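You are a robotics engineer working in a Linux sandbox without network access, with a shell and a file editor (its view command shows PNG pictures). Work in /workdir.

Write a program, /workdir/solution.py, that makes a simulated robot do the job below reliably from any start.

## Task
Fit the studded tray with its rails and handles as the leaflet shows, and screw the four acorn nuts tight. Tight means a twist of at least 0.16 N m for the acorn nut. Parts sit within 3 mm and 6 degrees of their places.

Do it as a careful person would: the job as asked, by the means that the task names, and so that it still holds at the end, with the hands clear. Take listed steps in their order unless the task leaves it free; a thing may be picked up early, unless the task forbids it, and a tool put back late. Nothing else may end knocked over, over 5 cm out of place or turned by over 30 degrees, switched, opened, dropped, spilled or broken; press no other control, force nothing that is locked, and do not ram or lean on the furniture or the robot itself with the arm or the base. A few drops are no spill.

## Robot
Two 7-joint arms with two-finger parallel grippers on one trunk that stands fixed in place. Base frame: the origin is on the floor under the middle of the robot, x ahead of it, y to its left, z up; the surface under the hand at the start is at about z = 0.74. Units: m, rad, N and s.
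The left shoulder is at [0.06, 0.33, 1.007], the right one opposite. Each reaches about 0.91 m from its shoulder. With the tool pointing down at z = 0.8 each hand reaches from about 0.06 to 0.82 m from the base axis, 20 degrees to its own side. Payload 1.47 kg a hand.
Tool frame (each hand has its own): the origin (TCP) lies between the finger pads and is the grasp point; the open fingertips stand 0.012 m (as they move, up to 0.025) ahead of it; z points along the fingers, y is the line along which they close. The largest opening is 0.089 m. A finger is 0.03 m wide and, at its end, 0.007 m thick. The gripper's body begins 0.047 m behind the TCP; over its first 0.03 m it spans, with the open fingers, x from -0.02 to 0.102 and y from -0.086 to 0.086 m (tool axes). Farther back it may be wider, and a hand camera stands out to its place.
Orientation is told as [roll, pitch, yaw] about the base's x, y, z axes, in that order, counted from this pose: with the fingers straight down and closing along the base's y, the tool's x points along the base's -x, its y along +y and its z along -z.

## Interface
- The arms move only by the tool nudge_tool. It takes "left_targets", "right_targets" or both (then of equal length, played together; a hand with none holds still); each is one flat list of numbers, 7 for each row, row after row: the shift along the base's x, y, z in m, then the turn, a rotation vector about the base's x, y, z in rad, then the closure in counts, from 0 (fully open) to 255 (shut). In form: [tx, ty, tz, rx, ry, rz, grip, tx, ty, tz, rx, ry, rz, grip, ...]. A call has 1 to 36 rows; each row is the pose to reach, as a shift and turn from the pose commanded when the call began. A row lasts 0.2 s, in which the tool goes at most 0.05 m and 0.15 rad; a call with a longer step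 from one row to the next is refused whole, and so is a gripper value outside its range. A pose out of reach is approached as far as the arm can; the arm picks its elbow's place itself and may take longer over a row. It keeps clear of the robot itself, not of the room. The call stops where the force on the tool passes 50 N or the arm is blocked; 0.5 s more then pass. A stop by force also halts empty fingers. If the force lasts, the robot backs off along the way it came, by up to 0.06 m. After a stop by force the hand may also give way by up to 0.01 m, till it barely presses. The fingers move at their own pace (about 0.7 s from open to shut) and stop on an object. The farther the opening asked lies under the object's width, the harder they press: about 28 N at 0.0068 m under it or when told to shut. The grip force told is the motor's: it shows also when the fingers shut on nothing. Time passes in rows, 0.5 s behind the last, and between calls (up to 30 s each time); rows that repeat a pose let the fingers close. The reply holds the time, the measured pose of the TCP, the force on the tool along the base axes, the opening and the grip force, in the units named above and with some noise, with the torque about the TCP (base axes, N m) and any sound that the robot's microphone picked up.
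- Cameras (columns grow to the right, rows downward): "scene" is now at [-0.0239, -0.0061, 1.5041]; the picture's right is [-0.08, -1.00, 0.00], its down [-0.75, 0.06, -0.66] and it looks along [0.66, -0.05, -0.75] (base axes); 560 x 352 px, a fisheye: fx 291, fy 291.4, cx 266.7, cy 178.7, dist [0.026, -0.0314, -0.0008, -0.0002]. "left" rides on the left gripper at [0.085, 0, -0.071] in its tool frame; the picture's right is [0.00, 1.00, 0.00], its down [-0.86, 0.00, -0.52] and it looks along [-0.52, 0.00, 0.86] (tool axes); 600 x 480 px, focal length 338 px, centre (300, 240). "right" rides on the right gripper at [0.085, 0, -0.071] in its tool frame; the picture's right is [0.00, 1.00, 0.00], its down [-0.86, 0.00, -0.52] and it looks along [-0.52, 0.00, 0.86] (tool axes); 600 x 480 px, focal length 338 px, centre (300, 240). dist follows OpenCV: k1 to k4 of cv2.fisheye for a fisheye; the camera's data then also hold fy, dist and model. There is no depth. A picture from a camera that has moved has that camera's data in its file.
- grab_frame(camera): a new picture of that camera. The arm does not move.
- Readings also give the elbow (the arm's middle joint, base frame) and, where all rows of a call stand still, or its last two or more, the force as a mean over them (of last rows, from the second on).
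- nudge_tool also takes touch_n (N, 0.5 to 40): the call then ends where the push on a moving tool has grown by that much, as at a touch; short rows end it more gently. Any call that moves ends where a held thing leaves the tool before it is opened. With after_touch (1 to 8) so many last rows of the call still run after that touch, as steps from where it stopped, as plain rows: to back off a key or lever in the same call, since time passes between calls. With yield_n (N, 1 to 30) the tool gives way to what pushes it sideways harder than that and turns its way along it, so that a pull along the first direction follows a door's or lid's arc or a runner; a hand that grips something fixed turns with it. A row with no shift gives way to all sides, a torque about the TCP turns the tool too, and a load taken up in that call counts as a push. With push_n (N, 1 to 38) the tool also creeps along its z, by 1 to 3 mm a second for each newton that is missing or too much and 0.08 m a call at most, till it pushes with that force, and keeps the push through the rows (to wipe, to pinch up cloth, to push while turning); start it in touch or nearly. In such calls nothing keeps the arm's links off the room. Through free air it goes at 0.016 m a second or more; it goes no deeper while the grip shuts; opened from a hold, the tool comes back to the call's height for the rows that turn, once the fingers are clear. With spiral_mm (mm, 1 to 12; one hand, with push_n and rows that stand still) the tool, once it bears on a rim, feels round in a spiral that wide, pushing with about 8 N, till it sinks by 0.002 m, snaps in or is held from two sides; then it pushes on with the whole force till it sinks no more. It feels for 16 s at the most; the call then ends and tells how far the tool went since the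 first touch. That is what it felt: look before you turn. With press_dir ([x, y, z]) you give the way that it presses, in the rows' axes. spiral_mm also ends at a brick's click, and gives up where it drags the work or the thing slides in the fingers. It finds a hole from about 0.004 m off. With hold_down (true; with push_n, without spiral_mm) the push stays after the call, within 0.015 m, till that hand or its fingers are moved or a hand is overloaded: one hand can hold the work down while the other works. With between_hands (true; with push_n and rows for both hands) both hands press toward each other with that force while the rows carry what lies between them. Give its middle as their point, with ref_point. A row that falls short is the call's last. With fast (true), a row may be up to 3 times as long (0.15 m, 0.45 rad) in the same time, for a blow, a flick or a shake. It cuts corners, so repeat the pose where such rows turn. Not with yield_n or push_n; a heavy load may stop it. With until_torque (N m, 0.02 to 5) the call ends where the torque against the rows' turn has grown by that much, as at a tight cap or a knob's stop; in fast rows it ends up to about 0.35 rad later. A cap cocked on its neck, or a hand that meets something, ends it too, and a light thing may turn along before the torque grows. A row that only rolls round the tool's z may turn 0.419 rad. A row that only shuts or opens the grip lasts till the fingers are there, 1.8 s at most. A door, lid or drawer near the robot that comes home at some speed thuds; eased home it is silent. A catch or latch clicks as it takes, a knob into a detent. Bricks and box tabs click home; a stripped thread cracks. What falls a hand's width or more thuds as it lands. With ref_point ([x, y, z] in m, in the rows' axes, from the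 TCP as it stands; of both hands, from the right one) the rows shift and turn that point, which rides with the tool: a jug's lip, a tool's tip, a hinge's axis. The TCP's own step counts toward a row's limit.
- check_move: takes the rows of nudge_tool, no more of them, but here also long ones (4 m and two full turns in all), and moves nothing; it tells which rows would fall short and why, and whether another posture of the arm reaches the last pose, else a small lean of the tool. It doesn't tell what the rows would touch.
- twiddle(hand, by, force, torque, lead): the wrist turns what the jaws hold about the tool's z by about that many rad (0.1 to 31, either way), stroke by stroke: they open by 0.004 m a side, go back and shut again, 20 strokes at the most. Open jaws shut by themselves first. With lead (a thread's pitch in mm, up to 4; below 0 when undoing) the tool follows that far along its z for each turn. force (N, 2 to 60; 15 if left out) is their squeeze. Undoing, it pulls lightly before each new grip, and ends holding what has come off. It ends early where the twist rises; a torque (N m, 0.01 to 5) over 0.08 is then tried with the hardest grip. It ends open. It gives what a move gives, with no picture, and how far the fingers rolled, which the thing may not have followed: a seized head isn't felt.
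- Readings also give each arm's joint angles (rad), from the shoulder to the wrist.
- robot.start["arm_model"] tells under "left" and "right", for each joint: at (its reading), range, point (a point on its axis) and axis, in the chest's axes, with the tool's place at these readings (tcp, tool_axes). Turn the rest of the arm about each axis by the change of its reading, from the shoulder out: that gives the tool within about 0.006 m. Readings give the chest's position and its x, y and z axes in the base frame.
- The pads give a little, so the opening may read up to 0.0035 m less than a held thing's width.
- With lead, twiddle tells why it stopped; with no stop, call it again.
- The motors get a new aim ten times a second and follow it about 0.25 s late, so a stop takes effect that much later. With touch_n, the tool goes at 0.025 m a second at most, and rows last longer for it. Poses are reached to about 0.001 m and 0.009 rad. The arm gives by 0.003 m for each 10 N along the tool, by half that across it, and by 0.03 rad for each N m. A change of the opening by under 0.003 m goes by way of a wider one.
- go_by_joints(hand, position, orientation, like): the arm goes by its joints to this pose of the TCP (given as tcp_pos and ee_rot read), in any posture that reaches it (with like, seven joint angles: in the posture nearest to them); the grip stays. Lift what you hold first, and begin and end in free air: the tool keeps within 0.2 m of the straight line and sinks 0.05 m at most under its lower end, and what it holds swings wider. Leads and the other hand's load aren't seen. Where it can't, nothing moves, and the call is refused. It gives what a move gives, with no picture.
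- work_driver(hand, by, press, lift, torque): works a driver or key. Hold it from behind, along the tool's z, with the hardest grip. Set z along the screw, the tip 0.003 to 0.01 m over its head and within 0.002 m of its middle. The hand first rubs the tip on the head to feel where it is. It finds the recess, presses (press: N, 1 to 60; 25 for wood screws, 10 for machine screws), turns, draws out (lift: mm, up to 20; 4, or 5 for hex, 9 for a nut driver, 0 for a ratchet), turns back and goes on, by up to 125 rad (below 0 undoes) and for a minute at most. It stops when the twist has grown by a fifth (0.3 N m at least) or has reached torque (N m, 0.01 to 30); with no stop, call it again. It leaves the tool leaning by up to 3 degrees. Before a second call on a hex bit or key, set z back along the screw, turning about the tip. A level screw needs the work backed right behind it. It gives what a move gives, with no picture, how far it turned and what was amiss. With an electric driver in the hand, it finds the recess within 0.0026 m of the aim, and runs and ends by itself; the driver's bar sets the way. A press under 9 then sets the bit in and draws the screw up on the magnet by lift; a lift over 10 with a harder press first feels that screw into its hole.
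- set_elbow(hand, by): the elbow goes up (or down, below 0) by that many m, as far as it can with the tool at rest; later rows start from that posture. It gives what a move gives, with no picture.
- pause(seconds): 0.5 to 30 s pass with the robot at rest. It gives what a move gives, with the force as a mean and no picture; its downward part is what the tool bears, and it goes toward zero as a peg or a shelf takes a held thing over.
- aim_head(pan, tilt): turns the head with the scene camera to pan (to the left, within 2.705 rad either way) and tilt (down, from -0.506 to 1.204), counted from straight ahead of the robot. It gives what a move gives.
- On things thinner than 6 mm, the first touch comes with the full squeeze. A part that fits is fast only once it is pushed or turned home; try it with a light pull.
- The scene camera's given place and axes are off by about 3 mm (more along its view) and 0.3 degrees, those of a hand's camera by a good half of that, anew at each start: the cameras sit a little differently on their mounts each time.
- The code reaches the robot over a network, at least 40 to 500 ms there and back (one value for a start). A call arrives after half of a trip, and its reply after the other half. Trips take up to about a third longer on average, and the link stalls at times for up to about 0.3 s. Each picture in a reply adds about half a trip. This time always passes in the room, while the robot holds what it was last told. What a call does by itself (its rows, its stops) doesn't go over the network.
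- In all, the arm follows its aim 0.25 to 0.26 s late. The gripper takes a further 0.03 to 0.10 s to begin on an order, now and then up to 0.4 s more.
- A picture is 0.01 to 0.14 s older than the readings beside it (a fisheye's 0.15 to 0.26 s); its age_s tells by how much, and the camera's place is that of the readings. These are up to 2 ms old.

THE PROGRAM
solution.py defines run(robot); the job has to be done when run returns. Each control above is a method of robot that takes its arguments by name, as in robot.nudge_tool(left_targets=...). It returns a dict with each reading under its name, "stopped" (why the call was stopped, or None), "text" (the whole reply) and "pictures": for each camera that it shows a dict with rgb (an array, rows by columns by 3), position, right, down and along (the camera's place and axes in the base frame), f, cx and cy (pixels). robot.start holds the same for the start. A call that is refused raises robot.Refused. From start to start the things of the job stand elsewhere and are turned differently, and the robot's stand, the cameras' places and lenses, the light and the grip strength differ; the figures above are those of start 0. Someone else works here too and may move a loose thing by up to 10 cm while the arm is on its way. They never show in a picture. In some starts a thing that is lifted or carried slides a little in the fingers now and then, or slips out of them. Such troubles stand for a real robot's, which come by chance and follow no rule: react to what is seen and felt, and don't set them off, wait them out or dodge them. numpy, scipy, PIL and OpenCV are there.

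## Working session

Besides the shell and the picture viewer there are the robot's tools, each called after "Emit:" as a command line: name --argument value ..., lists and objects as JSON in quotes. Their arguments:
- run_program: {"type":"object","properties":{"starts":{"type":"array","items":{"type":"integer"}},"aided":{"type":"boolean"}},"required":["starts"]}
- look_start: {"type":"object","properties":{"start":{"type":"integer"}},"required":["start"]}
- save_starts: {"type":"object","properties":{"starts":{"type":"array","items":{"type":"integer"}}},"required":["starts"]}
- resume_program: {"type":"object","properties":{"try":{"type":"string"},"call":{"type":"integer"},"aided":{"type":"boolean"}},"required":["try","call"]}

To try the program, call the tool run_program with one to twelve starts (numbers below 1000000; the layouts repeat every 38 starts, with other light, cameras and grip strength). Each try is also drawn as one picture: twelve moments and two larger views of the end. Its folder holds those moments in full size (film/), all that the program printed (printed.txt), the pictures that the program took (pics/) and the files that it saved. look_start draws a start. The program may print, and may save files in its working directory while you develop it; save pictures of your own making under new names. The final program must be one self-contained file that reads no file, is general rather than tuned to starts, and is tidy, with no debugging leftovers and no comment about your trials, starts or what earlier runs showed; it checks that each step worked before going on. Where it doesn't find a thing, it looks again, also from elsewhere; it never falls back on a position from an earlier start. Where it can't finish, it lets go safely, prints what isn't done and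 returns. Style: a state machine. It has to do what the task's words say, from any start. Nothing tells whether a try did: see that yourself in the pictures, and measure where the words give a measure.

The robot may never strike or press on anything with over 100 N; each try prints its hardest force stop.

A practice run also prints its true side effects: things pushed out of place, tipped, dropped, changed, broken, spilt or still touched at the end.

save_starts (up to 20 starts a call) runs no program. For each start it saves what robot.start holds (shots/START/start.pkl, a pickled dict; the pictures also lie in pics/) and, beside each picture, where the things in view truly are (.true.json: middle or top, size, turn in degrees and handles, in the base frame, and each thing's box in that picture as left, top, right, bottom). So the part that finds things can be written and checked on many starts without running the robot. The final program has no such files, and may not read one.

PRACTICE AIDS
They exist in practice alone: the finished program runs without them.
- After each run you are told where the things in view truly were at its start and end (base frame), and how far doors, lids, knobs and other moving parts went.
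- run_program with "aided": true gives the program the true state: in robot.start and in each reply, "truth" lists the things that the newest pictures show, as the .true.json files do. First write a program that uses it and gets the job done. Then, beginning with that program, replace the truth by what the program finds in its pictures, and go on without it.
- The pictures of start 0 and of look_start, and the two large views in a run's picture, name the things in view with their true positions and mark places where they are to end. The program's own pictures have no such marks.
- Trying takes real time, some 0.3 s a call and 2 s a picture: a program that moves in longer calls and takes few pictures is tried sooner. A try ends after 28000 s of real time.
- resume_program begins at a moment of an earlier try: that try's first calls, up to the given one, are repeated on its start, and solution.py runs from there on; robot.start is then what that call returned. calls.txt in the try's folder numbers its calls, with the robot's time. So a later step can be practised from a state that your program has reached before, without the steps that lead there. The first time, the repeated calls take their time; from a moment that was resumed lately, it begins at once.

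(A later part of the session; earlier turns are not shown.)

```bash
cd /workdir; cat src/a_geometry.py src/b_vision.py
```

```text
"""Fits the studded tray with balusters, rails and handles, and screws its four acorn nuts tight."""
import collections
import contextlib
import copy
import functools
import itertools

import cv2
import numpy as np
from scipy.optimize import least_squares
from scipy.spatial import ConvexHull
from scipy.spatial.distance import cdist
from scipy.spatial.transform import Rotation

MM = 0.001
UP = np.array([0.0, 0.0, 1.0])
LEVEL = [(1.0, 0.0, 0.0), (0.0, 1.0, 0.0)]
TOOL_DOWN = np.diag([-1.0, 1.0, -1.0])
TABLE, FELT, RACK, TRAY_FLOOR, ALL_CLEAR, STUD_TOP = 0.740, 0.752, 0.760, 0.763, 0.805, 0.816
STUDS = np.array([[120, 72, 0], [120, -72, 0], [-120, -72, 0], [-120, 72, 0]]) * MM


class Trouble(Exception):
    """A step did not work out."""


# ---------------------------------------------------------------- geometry

def unit(v):
    v = np.asarray(v, float)
    return v / np.maximum(np.linalg.norm(v, axis=-1, keepdims=True), 1e-12)


def dot(a, b):
    return np.sum(a * b, axis=-1)


def square_to(v, axis):
    return unit(v - dot(v, axis)[..., None] * axis)


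def angle_between(a, b):
    return np.arccos(np.clip(dot(a, b), -1, 1))


def lean(a, b):
    """The shortest rotation from one direction to another."""
    return unit(np.cross(a, b)) * angle_between(a, b)


def heading(angle):
    return np.array([np.cos(angle), np.sin(angle), 0.0])


def azimuth(v):
    return np.arctan2(v[1], v[0])


def wrap(angle):
    return (angle + np.pi) % (2 * np.pi) - np.pi


def apart(a, b):
    return np.hypot(a[0] - b[0], a[1] - b[1])


def turn(vector):
    return cv2.Rodrigues(np.asarray(vector, float))[0]


def rotvec(matrix):
    return Rotation.from_matrix(matrix).as_rotvec()


def circle(count):
    return np.arange(count) * 2 * np.pi / count


def either_way(values):
    return sorted({sign * value for value in values for sign in (1, -1)})


def attitude(x, roll):
    """Axes with the given x axis, rolled about it from upright."""
    z = square_to(UP, x)
    z = z * np.cos(roll) + np.cross(x, z) * np.sin(roll)
    return np.stack([x, np.cross(z, x), z], axis=-1)


def tool_axes(side, pitch=0.0):
    """Tool pointing down with its camera toward the azimuth side; a positive pitch raises the camera."""
    return turn(UP * (side + np.pi)) @ turn([0.0, pitch, 0.0]) @ TOOL_DOWN


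# ---------------------------------------------------------------- shapes: lists of convex pieces, given in mm

def lathe(*profile, x=0.0):
    return np.array([[x + r * np.cos(a), r * np.sin(a), z] for z, r in profile for a in circle(20)]) * MM


def block(xs, ys, zs):
    return np.array(list(itertools.product(xs, ys, zs))) * MM


def rod(a, b, radius):
    along = unit(np.subtract(b, a))
    across = unit(np.cross(along, [0.1, 0.2, 1.0]))
    return np.array([end + radius * turn(along * t) @ across for end in (a, b) for t in circle(12)]) * MM


def wire(path, radius):
    return [rod(a, b, radius) for a, b in zip(path, path[1:])]


def eyes(x):
    return [lathe((-4, 8.7), (4, 8.7), x=s * x) for s in (1, -1)]


def rounded(x, y, z, radius):
    centres = [(x - radius, y - radius), (radius - x, y - radius), (radius - x, radius - y), (x - radius, radius - y)]
    path = [[*centre, z] + radius * heading((k + t) * np.pi / 2) for k, centre in enumerate(centres) for t in (0, 0.5, 1)]
    return path + path[:1]


def gripper(gap):
    """The fingers with their links, then the body, its back box and the camera, in the tool frame."""
    y, tip = gap / MM / 2, np.interp(gap, [0.03, 0.06, 0.089], [25, 21, 12])
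    pieces = []
    for s in (1, -1):
        finger = [(y, tip), (y + 7, tip), (y + 12, tip - 22), (y + 19, tip - 45), (y, tip - 50)]
        link = [(y + 19, tip - 45), (y + 52, tip - 72), (50, -80), (y, tip - 50)]
        pieces += [np.array([[x, s * a, b] for a, b in outline for x in (-half, half)]) * MM
                   for outline, half in ((finger, 15), (link, 10))]
    body = np.vstack([block((-20, 20), (-52, 52), (-47,)), block((-40, 40), (-53, 53), (-150, -290))])
    return pieces + [body, block((-54, -20), (-20, 20), (-120, -85)), block((66, 102), (-22, 22), (-90, -55))]


OUTLINE = {
    'baluster': [lathe((-14, 9), (-11.5, 9), (-9.8, 6)), lathe((14, 9), (11.5, 9), (9.8, 6)),
                 lathe((-10, 6), (10, 6)), lathe((-7.5, 6), (-3.5, 8.2), (0, 8.75), (3.5, 8.2), (7.5, 6))],
    'nut': [lathe((-15, 7.5), (-10, 7.5)), lathe((-11, 7.5), (-9.5, 12), (2, 11.8), (6.5, 10), (11, 2.5)),
            lathe((10.5, 2.3), (12.7, 3.6), (15, 1.5))],
    'rail': eyes(120) + [block((-114, 114), (-5.7, 5.7), (-4, 4))],
    'handle': eyes(72) + [piece for s in (1, -1) for piece in
                          wire([(s * 66, 0, -1), (s * 52.5, 0, 1), (s * 45, 0, 18), (s * 37.5, 0, 34), (s * 28.5, 0, 38.3)], 3)],
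    'barrel': [rod((-28, 0, 38.3), (28, 0, 38.3), 7.7)],
    'tumbler': [lathe((0, 18), (58, 24.5))],
    'rim': wire([23.3 * heading(a) + 57.5 * UP for a in np.linspace(0, 2 * np.pi, 13)], 1.5),
    'tray': [block((-133, 133), (-85, 85), (0,))],
    'lip': wire(rounded(135, 87, 3, 14), 2.5),
    'board': [block((-176, 176), (-296, 296), (0,))],
}
BULK = {
    'handle': OUTLINE['barrel'],
    'tray': OUTLINE['lip'] + [lathe((53, 3)) + stud for stud in STUDS],
    'board': [block((-180, 180), (-300, 300), (0,))] + [block((100, 180), (s * 79, s * 91), (8,)) for s in (1, -1)]
             + [lathe((9, 2.5)) + np.array([x, y, 0]) * MM for x in (-102, 42) for y in (-190, 190)],
}


class Thing:
    """A kind of thing at a pose; its outline is what shows in the colour it is found by."""

    def __init__(self, kind, p, R=np.eye(3)):
        self.kind, self.p, self.R = kind, np.array(p, float), R
        self.score = self.cover = self.in_sight = 0.0

    def moved(self, shift=0.0, rotation=(0, 0, 0)):
        return Thing(self.kind, self.p + shift, turn(rotation) @ self.R)

    def outline(self):
        return [piece @ self.R.T + self.p for piece in OUTLINE[self.kind]]

    def solid(self):
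        return self.outline() + [piece @ self.R.T + self.p for piece in BULK.get(self.kind, [])]

    def local(self, p):
        return (p - self.p) @ self.R

    def carried(self, p, R):
        """This thing, given in a frame, as seen from outside when that frame has the pose p, R."""
        return Thing(self.kind, p + R @ self.p, R @ self.R)

    def within(self, p, R):
        return Thing(self.kind, (self.p - p) @ R, R.T @ self.R)

    def frame_at(self, goal):
        """The pose of this thing's frame that brings the thing to the goal."""
        R = goal.R @ self.R.T
        return goal.p - R @ self.p, R

    @property
    def foot(self):
        return min(piece[:, 2].min() for piece in self.solid())

    @property
    def tilt(self):
        return float(angle_between(self.R[:, 2], UP))

    def resting(self, level):
        return self.moved(UP * (level - self.foot))


SEATS = ([Thing('baluster', stud + 14 * MM * UP) for stud in STUDS]
         + [Thing('rail', np.array([0, y, 32]) * MM) for y in (72, -72)]
         + [Thing('handle', np.array([x, 0, 40]) * MM, turn(UP * np.pi / 2)) for x in (120, -120)]
         + [Thing('nut', stud + 59 * MM * UP, turn(UP * np.pi / 2)) for stud in STUDS])


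# ---------------------------------------------------------------- pictures

def fill(image, outlines, value):
    for points in outlines:
        cv2.fillConvexPoly(image, cv2.convexHull(np.round(np.clip(points, -3e4, 3e4) * 16).astype(np.int32)), value, shift=4)
    return image


def ramp(image, low, high):
    return np.float32(np.clip((image - low) / (high - low), 0, 1))


def disc(size):
    return cv2.getStructuringElement(cv2.MORPH_ELLIPSE, (size, size))


def most(mask, otherwise):
    return mask if np.count_nonzero(mask) > 3000 else otherwise


class View:
    """A picture as layers of evidence from -1 to 1, with a mask of what the gripper leaves in sight."""

    def __init__(self, picture, arm=None):
        self.picture, self.arm = picture, arm
        self.f, self.centre = picture['f'], np.array([picture['cx'], picture['cy']], float)
        rgb = picture['rgb']
        if picture.get('dist') is not None:
            lens = np.array([[self.f, 0, picture['cx']], [0, picture['fy'], picture['cy']], [0, 0, 1]])
            plain = np.array([[self.f, 0, picture['cx']], [0, self.f, picture['cy']], [0, 0, 1]])
            rgb = cv2.fisheye.undistortImage(rgb, lens, np.array(picture['dist'], float), Knew=plain)
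        self.rgb, self.grey = rgb, rgb.mean(axis=2, dtype=np.float32)
        self.seen = np.ones_like(self.grey)
        self.place(arm.mount if arm else np.zeros(9))
        if arm:
            self.hide([piece @ arm.R.T + arm.p for piece in gripper(arm.width)[:4]], 6)

    def layers(self):
        """The evidence for each colour: felt against wood, neither of these, yellow, and yellow with its gleams."""
        red, green, blue = cv2.split(np.log(cv2.GaussianBlur(np.float32(self.rgb), (0, 0), 0.6) + 6))
        greens = (2 * green - red - blue > 0.35) & (abs(red - blue) < 0.5) & (green > 3.7)
        warmth = np.median((red - blue)[greens]) - 0.05 if np.count_nonzero(greens) > 3000 else 0
        tint = float(warmth - np.clip(warmth, -0.12, 0.12)) / 2
        red, blue = red - tint, blue + tint
        felt = ramp(green - red, 0, 0.1) * ramp(green - blue, 0.1, 0.18) * ramp(green, 3.3, 3.7)
        lit = most(felt > 0.9, self.grey >= np.median(self.grey))
        cast = np.clip(np.median((green - blue)[lit]) - 0.27, -0.06, 0.06)
        around = np.maximum(np.log(cv2.medianBlur(self.rgb[..., 1].copy(), 61) + 6.0), np.median(green[lit]))
        spare = np.clip(np.log(255) - around, 0.25, 0.72)
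        gleam = cv2.morphologyEx(ramp((green - around) / spare, 0.35, 1), cv2.MORPH_OPEN, np.ones((3, 3)))
        yellow, brass = (cv2.morphologyEx(2 * ramp(green - blue - cast + more, 0.46, 0.78) - 1, cv2.MORPH_CLOSE, disc(3))
                         for more in (0, 1.2 * gleam))
        brown = most((red - green > 0.1) & (green - blue - cast > 0.28) & (green > np.median(green[lit]) - 0.4), lit)
        wood = ramp(green - np.median(green[brown]), -0.65, -0.45)
        for hue in (red - green, green - blue):
            wood = wood * ramp(np.abs(hue - np.median(hue[brown])), 0.14, 0.08)
        return {'felt': felt - wood, 'other': 1 - 2 * np.minimum(felt + wood, 1), 'yellow': yellow, 'brass': brass}

    def place(self, mount):
        """Corrects the camera's given pose by a shift and a turn in its own axes, and by the arm's own offset."""
        given = np.array([self.picture[axis] for axis in ('right', 'down', 'along')], float)
        self.position = self.picture['position'] + mount[:3] @ given + mount[6:]
        self.axes = turn(mount[3:6]) @ given

    def project(self, points):
        local = (points - self.position) @ self.axes.T
        return self.centre + self.f * local[..., :2] / np.maximum(local[..., 2:], 0.01)

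    def land(self, pixels, z):
        rays = np.concatenate([(pixels - self.centre) / self.f, np.ones_like(pixels[..., :1])], -1) @ self.axes
        return self.position + rays * (z - self.position[2]) / rays[..., 2:]

    def hide(self, pieces, margin):
        mask = fill(np.zeros(self.seen.shape, np.uint8), [self.project(piece) for piece in pieces], 1)
        self.seen = self.seen * (1 - cv2.dilate(mask, np.ones((2 * margin + 1,) * 2, np.uint8)))

    def without(self, things):
        view = copy.copy(self)
        view.hide([piece for thing in things for piece in thing.outline()], 2)
        return view

    def without_leaflet(self, face, foot):
        """This view with the leaflet's printed face hidden and no gleam taken for brass at its foot; both are maps."""
        view, places = copy.copy(self), self.land(np.dstack(np.indices(self.seen.shape)[::-1]), TABLE)
        view.layers = dict(self.layers, brass=np.where(SPACE.lookup(foot, places), self.layers['yellow'], self.layers['brass']))
        view.seen = self.seen * (1 - SPACE.lookup(face, places))
        return view


class Grid:
    """A map of the table around a place, with rows along y and columns along x."""

    def __init__(self, middle, half, cell):
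        self.middle, self.half, self.cell = np.array(middle[:2]), np.array(half), cell
        self.corner = self.middle - self.half
        self.size = tuple(round(2 * h / cell) for h in half)

    def cells(self, points):
        return (points[..., :2] - self.corner) / self.cell

    def point(self, row, column):
        return np.append(self.corner + self.cell * np.array([column, row]), 0.0)

    def points(self):
        rows, columns = np.indices(self.size[::-1])
        return np.dstack([self.corner + self.cell * np.dstack([columns, rows]), 0 * rows])

    def lookup(self, values, points):
        cells = np.clip(np.int32(self.cells(points) + 0.5), 0, np.subtract(self.size, 1))
        return values[cells[..., 1], cells[..., 0]]

    def evidence(self, views, layer, z, doubt=0.6):
        """The mean of a layer, or else of the brightness, over the views as they fall on the plane at a height."""
        total = weight = 0
        for view in views:
            pixels = np.float32([[150, 100], [450, 100], [450, 300], [150, 300]])
            warp = cv2.getPerspectiveTransform(pixels, np.float32(self.cells(view.land(pixels, z))))
            total = total + cv2.warpPerspective((view.layers[layer] if layer else view.grey) * view.seen, warp, self.size)
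            weight = weight + cv2.warpPerspective(view.seen, warp, self.size)
        return total / (weight + doubt)


SPACE = Grid((0.6, 0.0), (0.5, 0.8), MM)


# ---------------------------------------------------------------- finding things

COLOURS = {'board': 'felt', 'tray': 'other', 'barrel': 'other', 'tumbler': 'other'}


class Match:
    """Compares a thing's outline with the evidence near a place, in the nearest views that show it."""

    def __init__(self, views, thing, slack, count=6):
        self.patches = []
        points = np.vstack(thing.outline())
        for view in sorted(views, key=lambda view: np.linalg.norm(thing.p - view.position)):
            pixel = np.linalg.norm(thing.p - view.position) / view.f
            pixels = view.project(points)
            low = np.int32(np.maximum(pixels.min(0) - slack / pixel, 0))
            high = np.int32(np.minimum(pixels.max(0) + slack / pixel, view.seen.shape[::-1]))
            area = np.s_[low[1]:high[1], low[0]:high[0]]
            if len(self.patches) < count and min(high - low) > slack / pixel and view.seen[area].mean() > 0.15:
                zoom = int(np.clip(400 / np.sqrt(np.prod(high - low)), 1, 3))
                colour, seen = view.layers[COLOURS.get(thing.kind, 'brass')], view.seen[area]
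                layers = cv2.resize(cv2.merge([colour[area] * seen, seen]), None, fx=zoom, fy=zoom)
                self.patches.append((view, low, zoom, layers, (pixel / zoom / MM) ** 2))
        self.ray = unit(sum((unit(view.position - thing.p) for view, *_ in self.patches), 0.01 * UP))
< truncated lines 359-397 >
...ng can stand or lie, about step rad apart in yaw."""
    for tilt in np.radians(tilts or RESTS[kind]):
        one_way = kind in SMALL and not tilt
        span = 2 * np.pi if tilt and kind in ('nut', 'handle') else np.pi
        for yaw in [0.0] if one_way else np.arange(0, span - 1e-6, span / round(span / step)):
            yield turn(UP * yaw) @ turn([0, tilt, 0] if kind in SMALL else [tilt, 0, 0])


def skeleton(thing):
    """Points along the middle lines of a thing's pieces."""
    ends = [np.mean(np.split(piece, 2), axis=1) for piece in thing.outline()]
    return np.vstack([np.linspace(a, b, 3 + 2 * int(apart(a, b) / 0.02))[1::2] for a, b in ends])


def sift(views, grid, free, kind, count):
    """Lays a long part in all attitudes across pairs of brass spots, and returns the poses that show the most brass."""
    heights, places, brass, spots = np.arange(TABLE, 0.86, 0.004), grid.points(), [], []
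    for z in heights:
        layer = grid.evidence(views, 'brass', z, 1.5)
        smooth = cv2.GaussianBlur(layer, (0, 0), 1)
        ridges = smooth == np.minimum(*(cv2.dilate(smooth, np.ones(size)) for size in ((1, 3), (3, 1))))
        spots.append(places[ridges & (smooth > 0.05) & free] + z * UP)
        brass.append(cv2.dilate(layer, np.ones((2, 2))))
    brass, spots = np.pad(brass, 1, constant_values=-1), np.random.permutation(np.vstack(spots))[:1500]
    span, height, rolls = (0.2, 0, 1) if kind == 'rail' else (0.09, 0.018, 24)
    pairs = np.argwhere(np.triu(abs(cdist(spots, spots) - span) < 3 * MM))
    a, b = np.repeat(spots[np.random.permutation(pairs)[:8000].T], rolls, axis=1)
    R = attitude(unit(b - a), np.resize(circle(rolls), len(a))[:, None])
    p, cells, found = (a + b) / 2 - height * R[..., 2], [], []
    note('   spots', len(spots), len(pairs))  #DEV
    for bone in skeleton(Thing(kind, 0 * UP)):
        points = p + R @ bone
        indices = np.vstack([(points[:, 2] - TABLE) / 0.004, grid.cells(points).T[::-1]])
        cells.append(np.ravel_multi_index(np.int32(indices + 1.5), brass.shape, 'clip'))
    while len(found) < count:
        scores = sum(brass.ravel()[bone] for bone in cells) * (abs(R[:, 2, 0]) < 0.6)
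        if not np.any(scores > 0):
            break
        k = scores.argmax()
        found.append(Thing(kind, p[k].copy(), R[k].copy()))
        for _, row, column in (np.unravel_index(bone[k], brass.shape) for bone in cells):
            brass[:, max(row - 5, 0):row + 6, max(column - 5, 0):column + 6] *= 0.1
    return found


def sweep(views, grid, free, shapes, count):
    """Slides the shapes' outlines over the map and returns them at the places that show the most brass."""
    slices, best, which = {}, np.full(grid.size[::-1], -1, np.float32), np.zeros(grid.size[::-1], int)
    for index, shape in enumerate(shapes):
        points, score = skeleton(shape), 0
        for point in points:
            level = round(point[2] / 0.004)
            if level not in slices:
                slices[level] = cv2.dilate(grid.evidence(views, 'brass', level * 0.004), np.ones((3, 3)))
            shift = np.float32([[1, 0, -round(point[0] / grid.cell)], [0, 1, -round(point[1] / grid.cell)]])
            score = score + cv2.warpAffine(slices[level], shift, grid.size, flags=cv2.INTER_NEAREST, borderValue=-1)
        score = cv2.blur(score / len(points), (3, 3))
        which[score > best] = index
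        best = np.maximum(best, score)
    found, best = [], np.where(free, best, -1)
    while len(found) < count and best.max() > 0:
        row, column = np.unravel_index(best.argmax(), best.shape)
        found.append(shapes[which[row, column]].moved(grid.point(row, column)))
        cv2.circle(best, (int(column), int(row)), int(0.018 / grid.cell), -1.0, -1)
    return found


def find_slab(views, grid, kind, z):
    """Finds the board or the tray as the rectangle that holds the most of its colour."""
    evidence, best = grid.evidence(views, COLOURS[kind], z, 0.3), None
    for R in rests(kind, 0.06):
        slab = Thing(kind, z * UP, R)
        half = int(np.abs(slab.outline()[0][:, :2]).max() / grid.cell) + 1
        kernel = fill(np.zeros((2 * half + 1,) * 2, np.float32), [slab.outline()[0][:, :2] / grid.cell + half], 1)
        scores = cv2.filter2D(evidence, -1, kernel / kernel.sum(), borderType=cv2.BORDER_CONSTANT)
        slab = slab.moved(grid.point(*np.unravel_index(scores.argmax(), scores.shape)))
        slab.score = scores.max()
        best = slab if best is None or slab.score > best.score else best
    return Match(views, best, 0.03, len(views)).fit(best, LEVEL, [UP], (4, 2, 1))


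def surroundings(board):
    """A coarse map of the table, with the areas behind the board and beside it."""
    grid = Grid(SPACE.middle, SPACE.half, 4 * MM)
    x, y, _ = np.moveaxis(board.local(grid.points()), -1, 0)
    return grid, (x > 0.19) & (abs(y) < 0.32), (x > -0.15) & (abs(y) > 0.31)


def find_tumblers(views, board):
    """The round things of a tumbler's size beside the board."""
    grid, _, beside = surroundings(board)
    radius = np.hypot(*np.mgrid[-11:12, -11:12]) * grid.cell
    inside, around = np.float32(radius < 0.023), np.float32(abs(radius - 0.037) < 0.006)
    kernel = inside / inside.sum() - around / around.sum()
    scores, tumblers = cv2.filter2D(grid.evidence(views, 'other', 0.785), -1, kernel) * beside, []
    while scores.max() > 0.75:
        row, column = np.unravel_index(scores.argmax(), scores.shape)
        guess = Thing('tumbler', grid.point(row, column) + TABLE * UP)
        body = Match(views, guess, 0.015).fit(guess, LEVEL, [], (3, 1.5))
        if body.cover > 0.6:
            rim = Thing('rim', body.p)
            tumblers.append(Thing('tumbler', Match(views, rim, 0.01).fit(rim, LEVEL, [], (2, 1)).p))
        cv2.circle(scores, (int(column), int(row)), 11, 0.0, -1)
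    return tumblers


def find_fixtures(views, board):
    """A map of heights for the large things around the board: low ones beside it, and ones behind it that lean back."""
    grid, behind, beside = surroundings(board)
    low, wide = (np.uint8(area & (cv2.blur(grid.evidence(views, 'other', z), (3, 3)) > 0.2))
                 for area, z in ((beside, 0.785), (behind, 0.745)))
    low = cv2.morphologyEx(low, cv2.MORPH_OPEN, disc(7))
    wide &= cv2.dilate(cv2.erode(wide, disc(19)), disc(27))
    depth = np.maximum(np.cumsum(cv2.dilate(wide, np.ones((5, 1))), axis=1) - 0.5, 0) * grid.cell
    heights = np.maximum(np.minimum(TABLE + 3 * depth, 1.05), np.where(cv2.dilate(low, disc(3)), 0.802, TABLE))
    return cv2.resize(np.float32(heights), SPACE.size, interpolation=cv2.INTER_NEAREST)


RINGS = [(0, (62.7, 65.2), 20), (0, (24.1, 27.1), 8), (0, (12.0,), 6), (92.3, (21.6,), 8), (-92.3, (21.6,), 8)]


def centre_on_rings(view, tray):
    grid = Grid(tray.p, (0.1, 0.1), 0.5 * MM)
    floor = grid.evidence([view], None, TRAY_FLOOR, 0.01)
    lines = np.minimum(cv2.morphologyEx(floor, cv2.MORPH_TOPHAT, np.ones((7, 7))), 60)
    radius = np.hypot(*np.mgrid[-138:139, -138:139]) / 2
    kernel = sum(np.exp(-((radius - r) / 0.9) ** 2) / np.sqrt(r) for x, radii, _ in RINGS if not x for r in radii)
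    scores = cv2.filter2D(lines, -1, kernel - cv2.GaussianBlur(kernel, (0, 0), 4))[140:-140, 140:-140]
    place = grid.point(*np.add(np.unravel_index(scores.argmax(), scores.shape), 140))
    return Thing('tray', place + TRAY_FLOOR * UP, tray.R)


def ring_marks(view, tray, reach):
    """Pixels on the rings engraved in the tray's floor, each with its ring's place and radius."""
    marks = []
    for x, radii, sectors in RINGS:
        span = 1.25 + (reach if x else 1.5)
        offsets = np.arange(-span, span + 0.1, 0.25)
        for middle in circle(sectors):
            rays = np.array([heading(middle + a) for a in np.linspace(-2, 2, 11) / sectors])
            points = (x * heading(0) + np.add.outer(offsets, radii)[..., None, None] * rays) * MM @ tray.R.T + tray.p
            pixels = np.float32(view.project(points)).reshape(len(offsets), -1, 2)
            if cv2.remap(view.seen, pixels, None, cv2.INTER_NEAREST).min() < 1:
                continue
            profile = cv2.remap(view.grey, pixels, None, cv2.INTER_CUBIC).mean(axis=1)
            ridge = profile[5:-5] - (profile[:-10] + profile[10:]) / 2
            k = ridge.argmax()
            if 0 < k < len(ridge) - 1 and ridge[k] > 12:
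                before, peak, after = ridge[k - 1:k + 2]
                offset = offsets[k + 5] + 0.125 * (before - after) / (before - 2 * peak + after)
                point = (x * heading(0) + (radii[0] + offset) * heading(middle)) * MM @ tray.R.T + tray.p
                marks.append([*view.project(point), x, radii[0]])
    return np.reshape(marks, (-1, 4))


def fit_rings(sightings, tray, arms=()):
    """Fits the tray's pose, and the camera mounts of the given arms, to pairs of a view and its ring marks.

    The tray's score counts the marks that agree, its cover those of them on the rosettes, which give its yaw.
    """
    spread = np.repeat([2 * MM, 0.002, 1 * MM], 3)

    def posed(values):
        for arm, mount in zip(arms, values[3:].reshape(-1, 9)):
            arm.mount = mount * spread
        for view, _ in sightings:
            view.place(view.arm.mount)
        return tray.moved(np.append(values[:2], 0) * MM, UP * values[2] * 0.01)

    def misses(values):
        pose, errors = posed(values), [0.01 * values[:3], 0.25 * values[3:]]
        for view, marks in sightings:
            local = pose.local(view.land(marks[:, :2], TRAY_FLOOR)) / MM
            errors.append(np.hypot(local[:, 0] - marks[:, 2], local[:, 1]) - marks[:, 3])
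        return np.concatenate(errors)

    values = np.concatenate([np.zeros(3)] + [arm.mount / spread for arm in arms])
    for scale in (1.0, 0.3):
        values = least_squares(misses, values, loss='cauchy', f_scale=scale).x
    agree = np.abs(misses(values)[len(values):]) < 0.4
    result = posed(values)
    result.score, result.cover = agree.sum(), np.count_nonzero(np.vstack([marks for _, marks in sightings])[agree, 2])
    return result


def sight_tray(view, tray):
    """The tray as this one view shows it, with the ring marks."""
    tray = centre_on_rings(view, tray)
    for span in (4.0, 1.5):
        marks = ring_marks(view, tray, span)
        tray = fit_rings([(view, marks)], tray)
    return tray, marks


def levels_under(thing, board, tray):
    """The heights of the surfaces that a thing may rest on."""
    x, y, _ = board.local(thing.p)
    off_board = max(abs(x) - 0.18, abs(y) - 0.3)
    if np.all(np.abs(tray.local(thing.p)[:2]) < [0.135, 0.087]):
        return [TRAY_FLOOR]
    if thing.kind == 'rail' and 0.1 < x < 0.18 and abs(y) < 0.04:
        return [RACK]
    return [FELT] * bool(off_board < 0.005) + [TABLE] * bool(off_board > -0.005)


def identify(views, near, board, tray, steps):
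    """Which small part lies at the place of a guess, and how."""
    match = Match(views, Thing('nut', near.p), 0.02)
    guesses = []
    for level in levels_under(near, board, tray):
        middle = match.fit(Thing('nut', near.p).resting(level - 0.002), LEVEL, [], (4, 2)).p
        for kind in SMALL:
            for tilt in RESTS[kind]:
                ways = [match.rate(Thing(kind, middle, R).resting(level)) for R in rests(kind, 0.5, [tilt])]
                ways.sort(key=lambda way: -way.score)
                guesses += [match.fit(way, LEVEL, [], steps[:2]) for way in ways[:2 * len(steps) ** 2]]
    guesses.sort(key=lambda guess: -guess.score)
    fits = [match.fit(guess, LEVEL, [UP] * (guess.tilt > 0.1), steps) for guess in guesses[:6]]
    return max(fits, key=lambda fit: fit.score * (1.01 if fit.tilt < 0.1 else 1))


def refine(views, guess, board, tray, steps):
    """Fits a long part as resting level, or askew if that fits clearly better; an askew rail is taken to lie flat."""
    kind, along = guess.kind, unit(guess.R[:, 0] * [1, 1, 0])
    across, match = np.cross(UP, along), Match(views, guess, 0.03, 8)
    freedoms = [across, match.ray, along], [UP, across] + [along] * (kind == 'handle')
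    rough = match.fit(guess, *freedoms, steps[:-1])
    match = Match(views, rough, 0.015, 8)
    ways = [attitude(heading(azimuth(rough.R[:, 0])), np.radians(tilt)) for tilt in either_way(RESTS[kind])]
    fits = [match.fit(Thing(kind, rough.p, R).resting(z), [across, along], [UP], steps)
            for R in ways for z in levels_under(rough, board, tray)]
    level = max(fits, key=lambda fit: fit.score * (1.12 if fit.tilt < 0.1 else 1))
    starts = [Thing(kind, start.p, attitude(start.R[:, 0], 0) if kind == 'rail' else start.R) for start in (rough, level)]
    askew = max((match.fit(start, *freedoms, steps) for start in starts), key=lambda fit: fit.score)
    return askew if askew.score > level.score * (1.06 if kind == 'rail' else 1.09) else level


def plausible(thing, views):
    if thing.kind in SMALL:
        return thing.cover > 0.2 and thing.in_sight > 0.62
    if thing.kind == 'rail':
        return thing.cover > 0.25 and thing.score > 300 * len(views)
    barrel = Thing('barrel', thing.p, thing.R)
    return thing.cover > 0.12 and thing.score > 80 * len(views) and Match(views, barrel, 0.01).rate(barrel).cover > 0.25


def find_parts(views, board, tray, clutter, known):
    """The loose parts in the views, each sought in what the others leave unexplained: the long ones, then twice the small ones."""
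    grid = Grid(board.p + [0.02, 0, 0], (0.28, 0.52), 2 * MM)
    free = (SPACE.lookup(clutter, grid.points()) < FELT) & (board.local(grid.points())[..., 0] > -0.24)
    face, foot = (cv2.dilate(np.uint8(clutter > 0.83), np.ones((81, reach))) for reach in (45, 91))
    found, views = [], [view.without(known + [Thing('lip', tray.p, tray.R)]).without_leaflet(face, foot) for view in views]
    for kind in ('rail', 'handle'):
        missing = 2 - sum(thing.kind == kind for thing in known)
        guesses = sift(views, grid, free, kind, missing + 2) if missing else []
        for thing in sorted((refine(views, guess, board, tray, (3, 1.5, 0.7)) for guess in guesses), key=lambda fit: -fit.score):
            if missing and plausible(Match(views, thing, 0.015, 8).rate(thing), views):
                found, views, missing = found + [thing], [view.without([thing]) for view in views], missing - 1
    shapes = [Thing('baluster', 0 * UP, R).resting(z) for R in rests('baluster', 1.6) for z in (TABLE, FELT, TRAY_FLOOR)]
    for count in (20, 6):
        guesses = [Match(views, guess, 0.01).fit(guess, LEVEL, [UP], (2, 1)) for guess in sweep(views, grid, free, shapes, count)]
        for guess in sorted(guesses, key=lambda guess: -guess.cover):
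            if Match(views, guess, 0.01).rate(guess).cover > -0.2 and guess.in_sight > 0.4:
                thing = identify(views, guess, board, tray, (1.5,))
                if plausible(thing, views):
                    found, views = found + [thing], [view.without([thing]) for view in views]
    return found
```

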